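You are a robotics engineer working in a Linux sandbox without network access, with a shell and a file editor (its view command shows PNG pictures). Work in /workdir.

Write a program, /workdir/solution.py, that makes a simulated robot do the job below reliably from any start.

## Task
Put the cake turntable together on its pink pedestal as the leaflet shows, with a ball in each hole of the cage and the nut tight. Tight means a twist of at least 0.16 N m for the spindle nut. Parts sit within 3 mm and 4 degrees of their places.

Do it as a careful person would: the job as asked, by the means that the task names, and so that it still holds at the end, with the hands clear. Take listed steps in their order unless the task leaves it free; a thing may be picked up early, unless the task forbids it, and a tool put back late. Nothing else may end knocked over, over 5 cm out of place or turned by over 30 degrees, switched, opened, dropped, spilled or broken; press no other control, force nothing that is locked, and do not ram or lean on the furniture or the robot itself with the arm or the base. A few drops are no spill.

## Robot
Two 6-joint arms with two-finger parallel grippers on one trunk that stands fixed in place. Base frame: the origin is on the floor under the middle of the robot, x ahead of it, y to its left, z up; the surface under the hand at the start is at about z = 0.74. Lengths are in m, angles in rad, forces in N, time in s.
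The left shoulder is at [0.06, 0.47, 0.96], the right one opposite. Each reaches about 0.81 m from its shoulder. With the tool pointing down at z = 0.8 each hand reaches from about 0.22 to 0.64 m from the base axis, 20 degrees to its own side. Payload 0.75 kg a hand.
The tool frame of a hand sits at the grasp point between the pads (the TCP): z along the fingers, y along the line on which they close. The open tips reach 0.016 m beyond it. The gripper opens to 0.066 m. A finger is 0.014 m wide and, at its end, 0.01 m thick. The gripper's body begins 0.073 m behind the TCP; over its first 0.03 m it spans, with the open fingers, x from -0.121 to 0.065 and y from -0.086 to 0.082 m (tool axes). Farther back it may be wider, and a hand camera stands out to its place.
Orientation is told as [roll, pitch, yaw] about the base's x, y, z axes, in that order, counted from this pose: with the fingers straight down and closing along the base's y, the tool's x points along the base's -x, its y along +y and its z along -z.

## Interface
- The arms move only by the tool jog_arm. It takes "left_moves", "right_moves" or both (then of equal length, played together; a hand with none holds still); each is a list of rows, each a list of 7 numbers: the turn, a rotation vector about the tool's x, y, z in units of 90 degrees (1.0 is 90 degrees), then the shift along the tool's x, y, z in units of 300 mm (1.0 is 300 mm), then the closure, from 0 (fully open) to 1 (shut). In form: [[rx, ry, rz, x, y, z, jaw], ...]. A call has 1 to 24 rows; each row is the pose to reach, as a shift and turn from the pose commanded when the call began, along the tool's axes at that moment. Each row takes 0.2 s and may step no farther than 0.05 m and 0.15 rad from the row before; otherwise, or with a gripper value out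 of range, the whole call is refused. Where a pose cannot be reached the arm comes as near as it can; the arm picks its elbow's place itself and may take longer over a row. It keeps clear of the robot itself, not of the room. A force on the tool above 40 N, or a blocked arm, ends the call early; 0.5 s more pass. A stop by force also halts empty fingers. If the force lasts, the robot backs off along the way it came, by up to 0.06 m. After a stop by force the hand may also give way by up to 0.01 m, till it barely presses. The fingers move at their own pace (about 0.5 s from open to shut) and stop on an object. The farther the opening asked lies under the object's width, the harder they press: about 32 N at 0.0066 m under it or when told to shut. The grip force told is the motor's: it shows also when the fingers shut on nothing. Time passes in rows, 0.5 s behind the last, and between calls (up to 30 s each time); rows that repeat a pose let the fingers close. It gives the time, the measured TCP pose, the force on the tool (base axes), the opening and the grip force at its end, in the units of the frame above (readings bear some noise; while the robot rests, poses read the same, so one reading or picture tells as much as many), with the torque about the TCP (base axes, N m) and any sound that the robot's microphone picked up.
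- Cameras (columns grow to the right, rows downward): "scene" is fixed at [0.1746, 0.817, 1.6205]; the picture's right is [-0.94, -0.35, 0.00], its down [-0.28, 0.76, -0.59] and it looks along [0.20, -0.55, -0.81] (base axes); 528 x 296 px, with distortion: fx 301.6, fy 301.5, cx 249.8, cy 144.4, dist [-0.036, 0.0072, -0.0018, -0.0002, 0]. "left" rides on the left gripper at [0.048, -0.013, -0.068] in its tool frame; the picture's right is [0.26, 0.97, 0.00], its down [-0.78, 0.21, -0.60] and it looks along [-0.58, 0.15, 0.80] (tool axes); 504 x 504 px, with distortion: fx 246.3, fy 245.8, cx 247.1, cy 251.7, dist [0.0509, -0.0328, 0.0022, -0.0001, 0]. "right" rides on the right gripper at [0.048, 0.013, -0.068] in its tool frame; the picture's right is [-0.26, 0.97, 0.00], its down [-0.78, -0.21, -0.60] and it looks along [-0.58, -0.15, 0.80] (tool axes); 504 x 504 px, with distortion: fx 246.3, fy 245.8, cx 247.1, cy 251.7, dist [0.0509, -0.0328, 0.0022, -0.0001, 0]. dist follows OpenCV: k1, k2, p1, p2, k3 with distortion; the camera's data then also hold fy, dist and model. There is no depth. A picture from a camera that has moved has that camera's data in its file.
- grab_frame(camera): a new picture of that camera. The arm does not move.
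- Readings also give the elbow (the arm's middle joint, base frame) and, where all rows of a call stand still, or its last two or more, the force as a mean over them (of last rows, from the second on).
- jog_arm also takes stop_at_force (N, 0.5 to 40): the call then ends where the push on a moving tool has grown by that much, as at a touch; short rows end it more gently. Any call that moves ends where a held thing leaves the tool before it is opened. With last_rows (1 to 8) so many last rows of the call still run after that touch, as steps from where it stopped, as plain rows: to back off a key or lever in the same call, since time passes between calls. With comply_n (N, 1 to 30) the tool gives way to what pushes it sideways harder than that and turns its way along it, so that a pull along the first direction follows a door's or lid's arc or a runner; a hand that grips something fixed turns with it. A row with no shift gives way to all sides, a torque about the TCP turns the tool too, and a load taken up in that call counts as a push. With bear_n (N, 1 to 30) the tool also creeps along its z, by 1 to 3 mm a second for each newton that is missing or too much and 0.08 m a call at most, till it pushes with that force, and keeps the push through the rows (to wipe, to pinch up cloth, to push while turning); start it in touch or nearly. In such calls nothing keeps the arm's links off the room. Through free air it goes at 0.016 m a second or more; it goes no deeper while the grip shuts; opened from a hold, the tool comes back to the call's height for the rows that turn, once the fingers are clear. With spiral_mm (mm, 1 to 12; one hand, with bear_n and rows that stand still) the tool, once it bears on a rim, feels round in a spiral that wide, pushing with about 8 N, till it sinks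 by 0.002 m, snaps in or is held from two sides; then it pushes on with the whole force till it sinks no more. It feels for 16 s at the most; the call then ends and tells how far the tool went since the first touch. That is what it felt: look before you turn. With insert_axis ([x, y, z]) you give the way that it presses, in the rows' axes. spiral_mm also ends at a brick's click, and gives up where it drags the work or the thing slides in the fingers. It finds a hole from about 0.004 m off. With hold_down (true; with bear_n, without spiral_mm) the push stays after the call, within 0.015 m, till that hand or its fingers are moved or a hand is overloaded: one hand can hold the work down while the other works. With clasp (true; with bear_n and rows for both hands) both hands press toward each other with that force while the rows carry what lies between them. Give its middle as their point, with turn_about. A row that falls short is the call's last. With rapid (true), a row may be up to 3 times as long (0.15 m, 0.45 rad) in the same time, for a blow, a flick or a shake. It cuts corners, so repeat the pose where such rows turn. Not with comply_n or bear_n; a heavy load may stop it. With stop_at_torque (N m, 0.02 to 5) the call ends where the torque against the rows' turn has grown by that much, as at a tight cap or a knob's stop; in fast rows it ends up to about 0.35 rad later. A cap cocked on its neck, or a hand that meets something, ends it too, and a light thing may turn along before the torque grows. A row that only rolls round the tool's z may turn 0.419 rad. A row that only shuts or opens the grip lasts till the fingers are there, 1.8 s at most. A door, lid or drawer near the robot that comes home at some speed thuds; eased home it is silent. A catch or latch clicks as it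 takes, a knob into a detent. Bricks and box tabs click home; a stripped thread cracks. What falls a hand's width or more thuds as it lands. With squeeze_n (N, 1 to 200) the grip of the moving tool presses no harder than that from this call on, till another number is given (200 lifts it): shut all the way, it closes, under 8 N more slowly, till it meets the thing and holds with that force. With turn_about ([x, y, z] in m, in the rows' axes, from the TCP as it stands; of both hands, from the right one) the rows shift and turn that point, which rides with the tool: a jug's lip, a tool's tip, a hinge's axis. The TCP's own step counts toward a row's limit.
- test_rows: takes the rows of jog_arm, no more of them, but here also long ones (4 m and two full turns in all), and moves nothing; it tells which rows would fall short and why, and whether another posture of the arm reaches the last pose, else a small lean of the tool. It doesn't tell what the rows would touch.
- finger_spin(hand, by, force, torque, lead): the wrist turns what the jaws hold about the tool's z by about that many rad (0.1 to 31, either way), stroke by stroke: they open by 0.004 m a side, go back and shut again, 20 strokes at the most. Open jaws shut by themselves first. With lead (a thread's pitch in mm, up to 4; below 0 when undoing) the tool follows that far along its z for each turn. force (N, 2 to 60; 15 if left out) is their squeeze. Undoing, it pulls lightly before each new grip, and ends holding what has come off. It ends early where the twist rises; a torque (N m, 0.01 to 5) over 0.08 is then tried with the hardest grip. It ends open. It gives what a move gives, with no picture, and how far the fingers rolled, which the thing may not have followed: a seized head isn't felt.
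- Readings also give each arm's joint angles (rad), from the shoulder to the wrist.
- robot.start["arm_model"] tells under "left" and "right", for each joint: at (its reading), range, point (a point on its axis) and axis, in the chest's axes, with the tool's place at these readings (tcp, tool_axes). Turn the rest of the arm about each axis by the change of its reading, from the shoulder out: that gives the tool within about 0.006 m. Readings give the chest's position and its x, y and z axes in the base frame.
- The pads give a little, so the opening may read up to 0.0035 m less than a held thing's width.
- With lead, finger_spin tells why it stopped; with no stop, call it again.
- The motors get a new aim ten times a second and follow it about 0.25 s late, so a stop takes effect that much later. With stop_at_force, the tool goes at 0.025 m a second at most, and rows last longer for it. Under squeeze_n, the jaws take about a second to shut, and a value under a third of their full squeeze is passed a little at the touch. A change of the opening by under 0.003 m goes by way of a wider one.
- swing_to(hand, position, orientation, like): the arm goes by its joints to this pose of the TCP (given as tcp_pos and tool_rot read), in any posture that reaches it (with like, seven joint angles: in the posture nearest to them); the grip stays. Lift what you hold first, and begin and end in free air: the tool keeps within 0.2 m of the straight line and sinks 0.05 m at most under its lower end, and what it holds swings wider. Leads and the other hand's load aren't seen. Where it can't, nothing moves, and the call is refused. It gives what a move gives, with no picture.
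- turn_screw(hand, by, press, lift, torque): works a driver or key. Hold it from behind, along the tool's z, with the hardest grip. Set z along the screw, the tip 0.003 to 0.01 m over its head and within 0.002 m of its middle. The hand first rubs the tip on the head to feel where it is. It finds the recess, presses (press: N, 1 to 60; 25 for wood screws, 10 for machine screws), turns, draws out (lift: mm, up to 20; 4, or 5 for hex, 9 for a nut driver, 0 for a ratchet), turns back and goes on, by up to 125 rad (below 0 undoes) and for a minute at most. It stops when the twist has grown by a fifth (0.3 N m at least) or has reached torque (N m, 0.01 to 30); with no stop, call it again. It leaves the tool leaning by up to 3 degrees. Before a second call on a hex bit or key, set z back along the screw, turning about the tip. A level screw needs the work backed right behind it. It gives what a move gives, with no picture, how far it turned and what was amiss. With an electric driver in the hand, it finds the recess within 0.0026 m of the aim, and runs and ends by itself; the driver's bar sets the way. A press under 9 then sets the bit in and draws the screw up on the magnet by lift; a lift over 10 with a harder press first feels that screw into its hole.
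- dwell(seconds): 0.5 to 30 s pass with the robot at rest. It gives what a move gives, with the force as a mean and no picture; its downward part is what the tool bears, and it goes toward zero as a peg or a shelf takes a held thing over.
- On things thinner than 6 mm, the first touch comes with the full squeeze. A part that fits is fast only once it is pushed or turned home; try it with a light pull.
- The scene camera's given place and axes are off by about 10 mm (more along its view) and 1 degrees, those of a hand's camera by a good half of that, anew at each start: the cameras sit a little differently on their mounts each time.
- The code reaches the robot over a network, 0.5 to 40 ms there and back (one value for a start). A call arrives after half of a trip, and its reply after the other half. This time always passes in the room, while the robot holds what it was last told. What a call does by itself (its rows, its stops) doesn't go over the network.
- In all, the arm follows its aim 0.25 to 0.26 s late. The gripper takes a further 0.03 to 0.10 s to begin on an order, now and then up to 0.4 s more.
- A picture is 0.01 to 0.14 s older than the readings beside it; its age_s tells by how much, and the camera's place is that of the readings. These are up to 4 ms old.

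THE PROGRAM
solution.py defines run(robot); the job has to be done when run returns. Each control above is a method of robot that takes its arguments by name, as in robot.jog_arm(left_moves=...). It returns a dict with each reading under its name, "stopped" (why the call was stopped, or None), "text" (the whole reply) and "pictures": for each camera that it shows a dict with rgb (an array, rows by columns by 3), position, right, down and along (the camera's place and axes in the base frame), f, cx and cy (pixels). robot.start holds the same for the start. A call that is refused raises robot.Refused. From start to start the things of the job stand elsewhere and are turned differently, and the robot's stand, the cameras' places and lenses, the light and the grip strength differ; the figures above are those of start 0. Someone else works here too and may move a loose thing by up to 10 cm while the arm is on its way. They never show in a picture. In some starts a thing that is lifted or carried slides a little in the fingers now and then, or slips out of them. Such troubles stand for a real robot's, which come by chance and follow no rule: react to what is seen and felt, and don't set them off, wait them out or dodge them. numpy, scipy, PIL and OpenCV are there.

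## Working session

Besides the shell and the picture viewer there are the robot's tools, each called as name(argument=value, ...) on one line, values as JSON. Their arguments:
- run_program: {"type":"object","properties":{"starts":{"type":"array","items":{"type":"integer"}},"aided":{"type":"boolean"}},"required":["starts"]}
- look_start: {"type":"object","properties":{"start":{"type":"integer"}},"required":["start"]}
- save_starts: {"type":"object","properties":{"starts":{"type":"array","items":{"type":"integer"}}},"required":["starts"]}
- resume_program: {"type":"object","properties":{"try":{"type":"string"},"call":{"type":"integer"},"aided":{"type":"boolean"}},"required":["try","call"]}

Start 0 reads:
time: 0.0
left_tcp_pos: [0.3697, 0.1935, 1.0327]
left_tool_rot: [0.012, 0.011, -0.003]
left_wrist_force: [-0.5, -0.2, 0.2]
left_ft_torque: [-0.01, 0.01, 0.0]
left_width: 0.0659
left_grasp_force: 0.1
left_joint angles: [0.73, 0.202, 0.0, 1.4, -0.002, 1.555, 0.726]
left_elbow: [0.1481, 0.3903, 1.2427]
right_tcp_pos: [0.3404, -0.0878, 0.9687]
right_tool_rot: [-0.012, 0.011, 0.005]
right_wrist_force: [-0.3, -0.7, -1.0]
right_ft_torque: [-0.02, -0.01, -0.03]
right_width: 0.0662
right_grasp_force: 0.1
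right_joint angles: [0.937, 0.433, 0.0, 1.269, 0.002, 1.457, 0.932]
right_elbow: [0.1656, -0.3261, 1.2082]
chest position: [0.0, 0.0, 0.96]
chest axes: [[1.0, 0.0, 0.0], [0.0, 1.0, 0.0], [0.0, 0.0, 1.0]]
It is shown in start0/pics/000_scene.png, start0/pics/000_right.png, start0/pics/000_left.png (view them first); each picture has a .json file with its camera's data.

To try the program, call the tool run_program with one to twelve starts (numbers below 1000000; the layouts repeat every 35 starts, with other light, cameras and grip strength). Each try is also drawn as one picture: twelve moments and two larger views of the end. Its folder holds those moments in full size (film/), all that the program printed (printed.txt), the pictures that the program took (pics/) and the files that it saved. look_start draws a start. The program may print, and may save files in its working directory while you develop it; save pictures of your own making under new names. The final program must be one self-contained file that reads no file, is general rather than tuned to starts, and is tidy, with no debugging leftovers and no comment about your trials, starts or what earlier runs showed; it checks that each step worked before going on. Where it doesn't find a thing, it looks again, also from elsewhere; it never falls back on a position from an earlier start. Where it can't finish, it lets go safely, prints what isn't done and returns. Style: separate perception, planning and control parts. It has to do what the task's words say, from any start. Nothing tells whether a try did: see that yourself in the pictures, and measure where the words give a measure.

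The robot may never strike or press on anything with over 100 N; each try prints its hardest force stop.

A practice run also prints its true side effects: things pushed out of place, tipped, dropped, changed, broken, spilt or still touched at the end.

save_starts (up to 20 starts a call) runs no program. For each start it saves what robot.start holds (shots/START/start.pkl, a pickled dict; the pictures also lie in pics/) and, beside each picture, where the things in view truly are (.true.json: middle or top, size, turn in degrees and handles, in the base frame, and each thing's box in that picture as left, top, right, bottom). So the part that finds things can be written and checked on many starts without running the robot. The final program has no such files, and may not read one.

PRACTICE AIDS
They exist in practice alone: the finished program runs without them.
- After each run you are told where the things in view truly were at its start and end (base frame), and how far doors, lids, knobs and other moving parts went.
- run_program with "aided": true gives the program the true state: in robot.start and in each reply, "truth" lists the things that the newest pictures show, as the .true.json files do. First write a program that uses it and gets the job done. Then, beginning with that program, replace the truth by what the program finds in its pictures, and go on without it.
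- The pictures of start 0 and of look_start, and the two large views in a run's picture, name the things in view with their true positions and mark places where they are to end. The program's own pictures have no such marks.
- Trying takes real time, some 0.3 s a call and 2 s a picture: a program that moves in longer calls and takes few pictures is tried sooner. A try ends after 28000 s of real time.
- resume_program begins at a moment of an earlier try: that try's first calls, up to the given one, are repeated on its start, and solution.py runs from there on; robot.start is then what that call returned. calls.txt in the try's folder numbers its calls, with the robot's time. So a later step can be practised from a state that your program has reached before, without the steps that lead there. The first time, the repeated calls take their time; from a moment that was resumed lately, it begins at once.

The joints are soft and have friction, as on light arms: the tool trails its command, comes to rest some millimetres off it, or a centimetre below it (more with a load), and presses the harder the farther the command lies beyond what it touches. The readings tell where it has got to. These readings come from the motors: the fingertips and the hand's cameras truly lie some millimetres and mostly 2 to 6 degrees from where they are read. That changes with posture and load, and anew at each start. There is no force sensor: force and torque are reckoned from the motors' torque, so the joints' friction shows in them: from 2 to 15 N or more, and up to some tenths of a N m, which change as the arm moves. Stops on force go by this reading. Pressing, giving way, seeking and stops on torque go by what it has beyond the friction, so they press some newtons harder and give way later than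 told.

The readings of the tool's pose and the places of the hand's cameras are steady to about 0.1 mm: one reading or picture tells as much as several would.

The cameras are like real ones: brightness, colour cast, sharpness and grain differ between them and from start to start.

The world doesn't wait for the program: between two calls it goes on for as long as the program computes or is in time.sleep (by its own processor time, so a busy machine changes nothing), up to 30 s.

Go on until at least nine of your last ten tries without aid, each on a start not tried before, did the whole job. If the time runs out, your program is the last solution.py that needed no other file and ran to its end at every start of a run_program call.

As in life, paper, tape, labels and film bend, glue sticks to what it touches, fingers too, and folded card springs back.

```bash
cd /workdir; ls -laR . | head -50; cat start0/pics/*.json; nproc; free -g; python3 -c "import cv2, scipy, numpy; print(cv2.__version__, scipy.__version__, numpy.__version__)"; python3 --version; pip list 2>/dev/null
```

```text
.:
total 16
drwxr-xr-x  4 agent agent 4096 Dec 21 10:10 .
drwxr-xr-x 22 root  root  4096 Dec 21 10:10 ..
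drwxr-xr-x  2 agent agent 4096 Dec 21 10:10 pics
drwxr-xr-x  3 agent agent 4096 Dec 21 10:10 start0

./pics:
total 8
drwxr-xr-x 2 agent agent 4096 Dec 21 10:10 .
drwxr-xr-x 4 agent agent 4096 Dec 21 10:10 ..

./start0:
total 12
drwxr-xr-x 3 agent agent 4096 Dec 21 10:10 .
drwxr-xr-x 4 agent agent 4096 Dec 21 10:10 ..
drwxr-xr-x 2 agent agent 4096 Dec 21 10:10 pics

./start0/pics:
total 884
drwxr-xr-x 2 agent agent   4096 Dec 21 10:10 .
drwxr-xr-x 3 agent agent   4096 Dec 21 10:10 ..
-rw-r--r-- 1 agent agent    277 Jan  1  1970 000_left.json
-rw-r--r-- 1 agent agent 341491 Jan  1  1970 000_left.png
-rw-r--r-- 1 agent agent    279 Jan  1  1970 000_right.json
-rw-r--r-- 1 agent agent 310752 Jan  1  1970 000_right.png
-rw-r--r-- 1 agent agent    275 Jan  1  1970 000_scene.json
-rw-r--r-- 1 agent agent 226268 Jan  1  1970 000_scene.png
{"position": [0.3231, 0.1804, 1.1007], "right": [-0.2548, 0.9669, 0.0143], "down": [0.7816, 0.1973, 0.5916], "along": [0.5693, 0.1619, -0.8061], "f": 246.3, "cx": 247.1, "cy": 251.7, "fy": 245.8, "dist": [0.0509, -0.0328, 0.0022, -0.0001, 0], "model": "radial", "age_s": 0.045}{"position": [0.2928, -0.0758, 1.0375], "right": [0.249, 0.9684, -0.0141], "down": [0.7824, -0.1927, 0.5921], "along": [0.5708, -0.1585, -0.8057], "f": 246.3, "cx": 247.1, "cy": 251.7, "fy": 245.8, "dist": [0.0509, -0.0328, 0.0022, -0.0001, 0], "model": "radial", "age_s": 0.042}{"position": [0.1746, 0.817, 1.6205], "right": [-0.9384, -0.3454, 0.0], "down": [-0.2795, 0.7593, -0.5877], "along": [0.203, -0.5515, -0.8091], "f": 301.6, "cx": 249.8, "cy": 144.4, "fy": 301.5, "dist": [-0.036, 0.0072, -0.0018, -0.0002, 0], "model": "radial", "age_s": 0.12}2
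               total        used        free      shared  buff/cache   available
Mem:               3           0           3           0           0           3
Swap:              0           0           0
4.12.0 1.16.1 2.3.5
Python 3.13.15
```

View /workdir/start0/pics/000_scene.png

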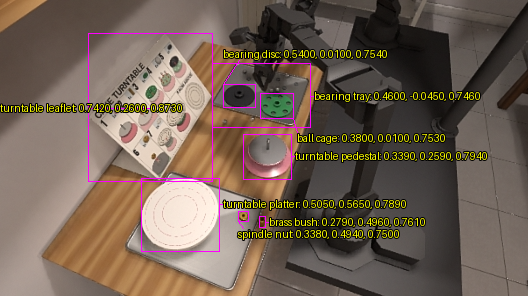

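View /workdir/start0/pics/000_right.png

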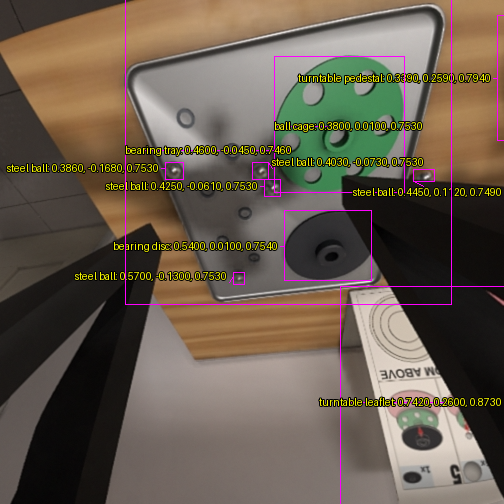

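View /workdir/start0/pics/000_left.png

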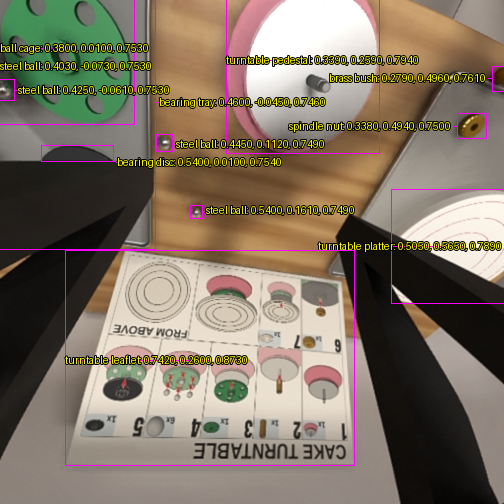

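save_starts(starts=[0,1,2,3,4,5,6,7,8,9,10,11,12,13,14,15,16,17,18,19])

```text
shots/0: start.pkl, pics/000_scene.true.json, pics/000_right.true.json, pics/000_left.true.json
shots/1: start.pkl, pics/000_scene.true.json, pics/000_right.true.json, pics/000_left.true.json
shots/2: start.pkl, pics/000_scene.true.json, pics/000_right.true.json, pics/000_left.true.json
shots/3: start.pkl, pics/000_scene.true.json, pics/000_right.true.json, pics/000_left.true.json
shots/4: start.pkl, pics/000_scene.true.json, pics/000_right.true.json, pics/000_left.true.json
shots/5: start.pkl, pics/000_scene.true.json, pics/000_right.true.json, pics/000_left.true.json
shots/6: start.pkl, pics/000_scene.true.json, pics/000_right.true.json, pics/000_left.true.json
shots/7: start.pkl, pics/000_scene.true.json, pics/000_right.true.json, pics/000_left.true.json
shots/8: start.pkl, pics/000_scene.true.json, pics/000_right.true.json, pics/000_left.true.json
shots/9: start.pkl, pics/000_scene.true.json, pics/000_right.true.json, pics/000_left.true.json
shots/10: start.pkl, pics/000_scene.true.json, pics/000_right.true.json, pics/000_left.true.json
shots/11: start.pkl, pics/000_scene.true.json, pics/000_right.true.json, pics/000_left.true.json
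shots/12: start.pkl, pics/000_scene.true.json, pics/000_right.true.json, pics/000_left.true.json
shots/13: start.pkl, pics/000_scene.true.json, pics/000_right.true.json, pics/000_left.true.json
shots/14: start.pkl, pics/000_scene.true.json, pics/000_right.true.json, pics/000_left.true.json
shots/15: start.pkl, pics/000_scene.true.json, pics/000_right.true.json, pics/000_left.true.json
shots/16: start.pkl, pics/000_scene.true.json, pics/000_right.true.json, pics/000_left.true.json
shots/17: start.pkl, pics/000_scene.true.json, pics/000_right.true.json, pics/000_left.true.json
shots/18: start.pkl, pics/000_scene.true.json, pics/000_right.true.json, pics/000_left.true.json
shots/19: start.pkl, pics/000_scene.true.json, pics/000_right.true.json, pics/000_left.true.json
```

save_starts(starts=[20,21,22,23,24,25,26,27,28,29,30,31,32,33,34])

```text
shots/20: start.pkl, pics/000_scene.true.json, pics/000_right.true.json, pics/000_left.true.json
shots/21: start.pkl, pics/000_scene.true.json, pics/000_right.true.json, pics/000_left.true.json
shots/22: start.pkl, pics/000_scene.true.json, pics/000_right.true.json, pics/000_left.true.json
shots/23: start.pkl, pics/000_scene.true.json, pics/000_right.true.json, pics/000_left.true.json
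shots/24: start.pkl, pics/000_scene.true.json, pics/000_right.true.json, pics/000_left.true.json
shots/25: start.pkl, pics/000_scene.true.json, pics/000_right.true.json, pics/000_left.true.json
shots/26: start.pkl, pics/000_scene.true.json, pics/000_right.true.json, pics/000_left.true.json
shots/27: start.pkl, pics/000_scene.true.json, pics/000_right.true.json, pics/000_left.true.json
shots/28: start.pkl, pics/000_scene.true.json, pics/000_right.true.json, pics/000_left.true.json
shots/29: start.pkl, pics/000_scene.true.json, pics/000_right.true.json, pics/000_left.true.json
shots/30: start.pkl, pics/000_scene.true.json, pics/000_right.true.json, pics/000_left.true.json
shots/31: start.pkl, pics/000_scene.true.json, pics/000_right.true.json, pics/000_left.true.json
shots/32: start.pkl, pics/000_scene.true.json, pics/000_right.true.json, pics/000_left.true.json
shots/33: start.pkl, pics/000_scene.true.json, pics/000_right.true.json, pics/000_left.true.json
shots/34: start.pkl, pics/000_scene.true.json, pics/000_right.true.json, pics/000_left.true.json
```

```bash
cd /workdir; ls -R shots/0; for f in shots/0/pics/*.true.json; do echo $f; cat $f; echo; done; python3 -c "
import pickle
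d=pickle.load(open('shots/0/start.pkl','rb'))
for k,v in d.items():
    if k=='pictures':
        for c,p in v.items(): print(c,{a:(b if a!='rgb' else b.shape) for a,b in p.items()})
    else: print(k,':',v)
"
```

```text
shots/0:
pics
start.pkl

shots/0/pics:
000_left.json
000_left.png
000_left.true.json
000_right.json
000_right.png
000_right.true.json
000_scene.json
000_scene.png
000_scene.true.json
shots/0/pics/000_left.true.json
{"time_s": 0.0, "things": [{"name": "turntable pedestal", "centre": [0.339, 0.259, 0.794], "size": [0.17, 0.17, 0.109], "yaw": 121.0, "tilt": 0, "foot_top_z": [0.74, 0.849], "box": [226, -34, 379, 153]}, {"name": "brass bush", "centre": [0.279, 0.496, 0.761], "size": [0.018, 0.018, 0.041], "yaw": -35.0, "tilt": 0, "foot_top_z": [0.74, 0.781], "box": [492, 66, 535, 91]}, {"name": "ball cage", "centre": [0.38, 0.01, 0.753], "size": [0.128, 0.128, 0.018], "yaw": -90.0, "tilt": 0, "foot_top_z": [0.744, 0.761], "box": [-8, -30, 134, 124]}, {"name": "steel ball", "centre": [0.403, -0.073, 0.753], "size": [0.019, 0.019, 0.019], "yaw": -52.0, "tilt": 27, "foot_top_z": [0.739, 0.768], "box": [-25, 54, -1, 77]}, {"name": "steel ball", "centre": [0.54, 0.161, 0.749], "size": [0.019, 0.019, 0.019], "yaw": -116.0, "tilt": 0, "foot_top_z": [0.74, 0.759], "box": [190, 205, 202, 218]}, {"name": "steel ball", "centre": [0.445, 0.112, 0.749], "size": [0.019, 0.019, 0.019], "yaw": 119.0, "tilt": 0, "foot_top_z": [0.74, 0.759], "box": [156, 134, 172, 151]}, {"name": "steel ball", "centre": [0.425, -0.061, 0.753], "size": [0.019, 0.019, 0.019], "yaw": -113.0, "tilt": 26, "foot_top_z": [0.739, 0.768], "box": [-8, 79, 14, 100]}, {"name": "steel ball", "centre": [0.57, -0.13, 0.753], "size": [0.019, 0.019, 0.019], "yaw": -156.0, "tilt": 0, "foot_top_z": [0.744, 0.763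]}, {"name": "steel ball", "centre": [0.386, -0.168, 0.753], "size": [0.019, 0.019, 0.019], "yaw": -80.0, "tilt": 0, "foot_top_z": [0.744, 0.763]}, {"name": "bearing disc", "centre": [0.54, 0.01, 0.754], "size": [0.128, 0.128, 0.021], "yaw": -90.0, "tilt": 0, "foot_top_z": [0.744, 0.765], "box": [41, 145, 113, 161]}, {"name": "turntable platter", "centre": [0.505, 0.565, 0.789], "size": [0.22, 0.22, 0.039], "yaw": -90.0, "tilt": 0, "foot_top_z": [0.77, 0.809], "box": [391, 189, 534, 303]}, {"name": "spindle nut", "centre": [0.338, 0.494, 0.75], "size": [0.028, 0.028, 0.013], "yaw": -76.0, "tilt": 0, "foot_top_z": [0.744, 0.757], "box": [457, 113, 486, 138]}, {"name": "bearing tray", "centre": [0.46, -0.045, 0.746], "size": [0.28, 0.34, 0.012], "yaw": -90.0, "tilt": 0, "foot_top_z": [0.74, 0.752], "box": [-58, -48, 155, 249]}, {"name": "turntable leaflet", "centre": [0.742, 0.26, 0.873], "size": [0.42, 0.193, 0.265], "yaw": -90.0, "tilt": 0, "foot_top_z": [0.74, 1.005], "box": [65, 250, 354, 465]}]}
shots/0/pics/000_right.true.json
{"time_s": 0.0, "things": [{"name": "turntable pedestal", "centre": [0.339, 0.259, 0.794], "size": [0.17, 0.17, 0.109], "yaw": 121.0, "tilt": 0, "foot_top_z": [0.74, 0.849], "box": [497, 15, 548, 140]}, {"name": "brass bush", "centre": [0.279, 0.496, 0.761], "size": [0.018, 0.018, 0.041], "yaw": -35.0, "tilt": 0, "foot_top_z": [0.74, 0.781]}, {"name": "ball cage", "centre": [0.38, 0.01, 0.753], "size": [0.128, 0.128, 0.018], "yaw": -90.0, "tilt": 0, "foot_top_z": [0.744, 0.761], "box": [274, 56, 404, 192]}, {"name": "steel ball", "centre": [0.403, -0.073, 0.753], "size": [0.019, 0.019, 0.019], "yaw": -52.0, "tilt": 27, "foot_top_z": [0.739, 0.768], "box": [252, 162, 268, 179]}, {"name": "steel ball", "centre": [0.54, 0.161, 0.749], "size": [0.019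, 0.019, 0.019], "yaw": -116.0, "tilt": 0, "foot_top_z": [0.74, 0.759]}, {"name": "steel ball", "centre": [0.445, 0.112, 0.749], "size": [0.019, 0.019, 0.019], "yaw": 119.0, "tilt": 0, "foot_top_z": [0.74, 0.759], "box": [413, 169, 434, 181]}, {"name": "steel ball", "centre": [0.425, -0.061, 0.753], "size": [0.019, 0.019, 0.019], "yaw": -113.0, "tilt": 26, "foot_top_z": [0.739, 0.768], "box": [264, 179, 280, 196]}, {"name": "steel ball", "centre": [0.57, -0.13, 0.753], "size": [0.019, 0.019, 0.019], "yaw": -156.0, "tilt": 0, "foot_top_z": [0.744, 0.763], "box": [233, 272, 244, 284]}, {"name": "steel ball", "centre": [0.386, -0.168, 0.753], "size": [0.019, 0.019, 0.019], "yaw": -80.0, "tilt": 0, "foot_top_z": [0.744, 0.763], "box": [165, 162, 183, 179]}, {"name": "bearing disc", "centre": [0.54, 0.01, 0.754], "size": [0.128, 0.128, 0.021], "yaw": -90.0, "tilt": 0, "foot_top_z": [0.744, 0.765], "box": [284, 210, 371, 280]}, {"name": "turntable platter", "centre": [0.505, 0.565, 0.789], "size": [0.22, 0.22, 0.039], "yaw": -90.0, "tilt": 0, "foot_top_z": [0.77, 0.809]}, {"name": "spindle nut", "centre": [0.338, 0.494, 0.75], "size": [0.028, 0.028, 0.013], "yaw": -76.0, "tilt": 0, "foot_top_z": [0.744, 0.757]}, {"name": "bearing tray", "centre": [0.46, -0.045, 0.746], "size": [0.28, 0.34, 0.012], "yaw": -90.0, "tilt": 0, "foot_top_z": [0.74, 0.752], "box": [125, -1, 451, 304]}, {"name": "turntable leaflet", "centre": [0.742, 0.26, 0.873], "size": [0.42, 0.193, 0.265], "yaw": -90.0, "tilt": 0, "foot_top_z": [0.74, 1.005], "box": [340, 286, 552, 520]}]}
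shots/0/pics/000_scene.true.json
{"time_s": 0.0, "things": [{"name": "turntable pedestal", "centre": [0.339, 0.259, 0.794], "size": [0.17, 0.17, 0.109], "yaw": 121.0, "tilt": 0, "foot_top_z": [0.74, 0.849], "box": [243, 134, 291, 179]}, {"name": "brass bush", "centre": [0.279, 0.496, 0.761], "size": [0.018, 0.018, 0.041], "yaw": -35.0, "tilt": 0, "foot_top_z": [0.74, 0.781], "box": [259, 216, 265, 227]}, {"name": "ball cage", "centre": [0.38, 0.01, 0.753], "size": [0.128, 0.128, 0.018], "yaw": -90.0, "tilt": 0, "foot_top_z": [0.744, 0.761], "box": [260, 93, 293, 118]}, {"name": "steel ball", "centre": [0.403, -0.073, 0.753], "size": [0.019, 0.019, 0.019], "yaw": -52.0, "tilt": 27, "foot_top_z": [0.739, 0.768]}, {"name": "steel ball", "centre": [0.54, 0.161, 0.749], "size": [0.019, 0.019, 0.019], "yaw": -116.0, "tilt": 0, "foot_top_z": [0.74, 0.759]}, {"name": "steel ball", "centre": [0.445, 0.112, 0.749], "size": [0.019, 0.019, 0.019], "yaw": 119.0, "tilt": 0, "foot_top_z": [0.74, 0.759]}, {"name": "steel ball", "centre": [0.425, -0.061, 0.753], "size": [0.019, 0.019, 0.019], "yaw": -113.0, "tilt": 26, "foot_top_z": [0.739, 0.768]}, {"name": "steel ball", "centre": [0.57, -0.13, 0.753], "size": [0.019, 0.019, 0.019], "yaw": -156.0, "tilt": 0, "foot_top_z": [0.744, 0.763]}, {"name": "steel ball", "centre": [0.386, -0.168, 0.753], "size": [0.019, 0.019, 0.019], "yaw": -80.0, "tilt": 0, "foot_top_z": [0.744, 0.763]}, {"name": "bearing disc", "centre": [0.54, 0.01, 0.754], "size": [0.128, 0.128, 0.021], "yaw": -90.0, "tilt": 0, "foot_top_z": [0.744, 0.765], "box": [223, 84, 255, 107]}, {"name": "turntable platter", "centre": [0.505, 0.565, 0.789], "size": [0.22, 0.22, 0.039], "yaw": -90.0, "tilt": 0, "foot_top_z": [0.77, 0.809], "box": [141, 178, 219, 251]}, {"name": "spindle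 nut", "centre": [0.338, 0.494, 0.75], "size": [0.028, 0.028, 0.013], "yaw": -76.0, "tilt": 0, "foot_top_z": [0.744, 0.757], "box": [238, 211, 248, 221]}, {"name": "bearing tray", "centre": [0.46, -0.045, 0.746], "size": [0.28, 0.34, 0.012], "yaw": -90.0, "tilt": 0, "foot_top_z": [0.74, 0.752], "box": [212, 63, 310, 127]}, {"name": "turntable leaflet", "centre": [0.742, 0.26, 0.873], "size": [0.42, 0.193, 0.265], "yaw": -90.0, "tilt": 0, "foot_top_z": [0.74, 1.005], "box": [88, 33, 212, 181]}]}
stopped : None
text : time: 0.0
left_tcp_pos: [0.3697, 0.1935, 1.0327]
left_tool_rot: [0.012, 0.011, -0.003]
left_wrist_force: [-0.5, -0.2, 0.2]
left_ft_torque: [-0.01, 0.01, 0.0]
left_width: 0.0659
left_grasp_force: 0.1
left_joint angles: [0.73, 0.202, 0.0, 1.4, -0.002, 1.555, 0.726]
left_elbow: [0.1481, 0.3903, 1.2427]
right_tcp_pos: [0.3404, -0.0878, 0.9687]
right_tool_rot: [-0.012, 0.011, 0.005]
right_wrist_force: [-0.3, -0.7, -1.0]
right_ft_torque: [-0.02, -0.01, -0.03]
right_width: 0.0662
right_grasp_force: 0.1
right_joint angles: [0.937, 0.433, 0.0, 1.269, 0.002, 1.457, 0.932]
right_elbow: [0.1656, -0.3261, 1.2082]
chest position: [0.0, 0.0, 0.96]
chest axes: [[1.0, 0.0, 0.0], [0.0, 1.0, 0.0], [0.0, 0.0, 1.0]]
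time : 0.0
left_tcp_pos : [0.3697, 0.1935, 1.0327]
left_tool_rot : [0.012, 0.011, -0.003]
left_wrist_force : [-0.5, -0.2, 0.2]
left_ft_torque : [-0.01, 0.01, 0.0]
left_width : 0.0659
left_grasp_force : 0.1
left_joint angles : [0.73, 0.202, 0.0, 1.4, -0.002, 1.555, 0.726]
left_elbow : [0.1481, 0.3903, 1.2427]
right_tcp_pos : [0.3404, -0.0878, 0.9687]
right_tool_rot : [-0.012, 0.011, 0.005]
right_wrist_force : [-0.3, -0.7, -1.0]
right_ft_torque : [-0.02, -0.01, -0.03]
right_width : 0.0662
right_grasp_force : 0.1
right_joint angles : [0.937, 0.433, 0.0, 1.269, 0.002, 1.457, 0.932]
right_elbow : [0.1656, -0.3261, 1.2082]
chest position : [0.0, 0.0, 0.96]
chest axes : [[1.0, 0.0, 0.0], [0.0, 1.0, 0.0], [0.0, 0.0, 1.0]]
scene {'position': array([0.1746, 0.817 , 1.6205]), 'right': array([-0.9384, -0.3454,  0.    ]), 'down': array([-0.2795,  0.7593, -0.5877]), 'along': array([ 0.203 , -0.5515, -0.8091]), 'f': 301.6, 'cx': 249.8, 'cy': 144.4, 'fy': 301.5, 'dist': array([-0.036 ,  0.0072, -0.0018, -0.0002,  0.    ]), 'model': 'radial', 'age_s': 0.12, 'rgb': (296, 528, 3)}
right {'position': array([ 0.2928, -0.0758,  1.0375]), 'right': array([ 0.249 ,  0.9684, -0.0141]), 'down': array([ 0.7824, -0.1927,  0.5921]), 'along': array([ 0.5708, -0.1585, -0.8057]), 'f': 246.3, 'cx': 247.1, 'cy': 251.7, 'fy': 245.8, 'dist': array([ 0.0509, -0.0328,  0.0022, -0.0001,  0.    ]), 'model': 'radial', 'age_s': 0.042, 'rgb': (504, 504, 3)}
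left {'position': array([0.3231, 0.1804, 1.1007]), 'right': array([-0.2548,  0.9669,  0.0143]), 'down': array([0.7816, 0.1973, 0.5916]), 'along': array([ 0.5693,  0.1619, -0.8061]), 'f': 246.3, 'cx': 247.1, 'cy': 251.7, 'fy': 245.8, 'dist': array([ 0.0509, -0.0328,  0.0022, -0.0001,  0.    ]), 'model': 'radial', 'age_s': 0.045, 'rgb': (504, 504, 3)}
arm_model : {'left': {'at': [0.72937, 0.20211, 0.00017, 1.39993, -0.00157, 1.55561, 0.72588], 'range': [[-3.05433, 3.05433], [-1.81514, 1.22173], [0.0, 0.0], [0.03491, 3.10669], [-3.05433, 3.05433], [-1.8326, 2.19911], [-3.05433, 3.05433]], 'point': [[0.06, 0.47, -0.048], [0.06, 0.47, 0.0], [0.06, 0.47, 0.0], [0.1484, 0.391, 0.2819], [0.2974, 0.2578, 0.2757], [0.372, 0.1911, 0.2726], [0.3708, 0.1924, 0.1679]], 'axis': [[0.0, 0.0, -1.0], [0.6664, 0.7456, 0.0], [0.0, 0.0, 0.0], [0.6664, 0.7456, 0.0], [-0.7452, 0.6661, 0.0312], [0.6665, 0.7455, 0.0016], [0.0108, -0.0118, 0.9999]], 'slides': [False, False, False, False, False, False, False], 'tcp': [0.3699, 0.1935, 0.0729], 'tool_axes': [[-0.9999, 0.0027, 0.0101], [0.0028, 0.9999, 0.0118], [-0.01, 0.0118, -0.9999]]}, 'right': {'at': [0.93759, 0.43232, 0.0, 1.26885, 0.00105, 1.45665, 0.93113], 'range': [[-3.05433, 3.05433], [-1.81514, 1.22173], [0.0, 0.0], [0.03491, 3.10669], [-3.05433, 3.05433], [-1.8326, 2.19911], [-3.05433, 3.05433]], 'point': [[0.06, -0.47, -0.048], [0.06, -0.47, 0.0], [0.06, -0.47, 0.0], [0.1664, -0.3251, 0.2474], [0.2837, -0.1652, 0.2214], [0.3424, -0.0853, 0.2084], [0.3413, -0.0866, 0.1037]], 'axis': [[0.0, 0.0, 1.0], [-0.8061, 0.5917, 0.0], [0.0, 0.0, 0.0], [-0.8061, 0.5917, 0.0], [0.5867, 0.7993, -0.13], [-0.8061, 0.5918, 0.001], [-0.0104, -0.0125, -0.9999]], 'slides': [False, False, False, False, False, False, False], 'tcp': [0.3404, -0.0878, 0.0087], 'tool_axes':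 [[-0.9999, -0.0054, 0.0096], [-0.0055, 0.9999, -0.0124], [-0.0096, -0.0125, -0.9999]]}}
```

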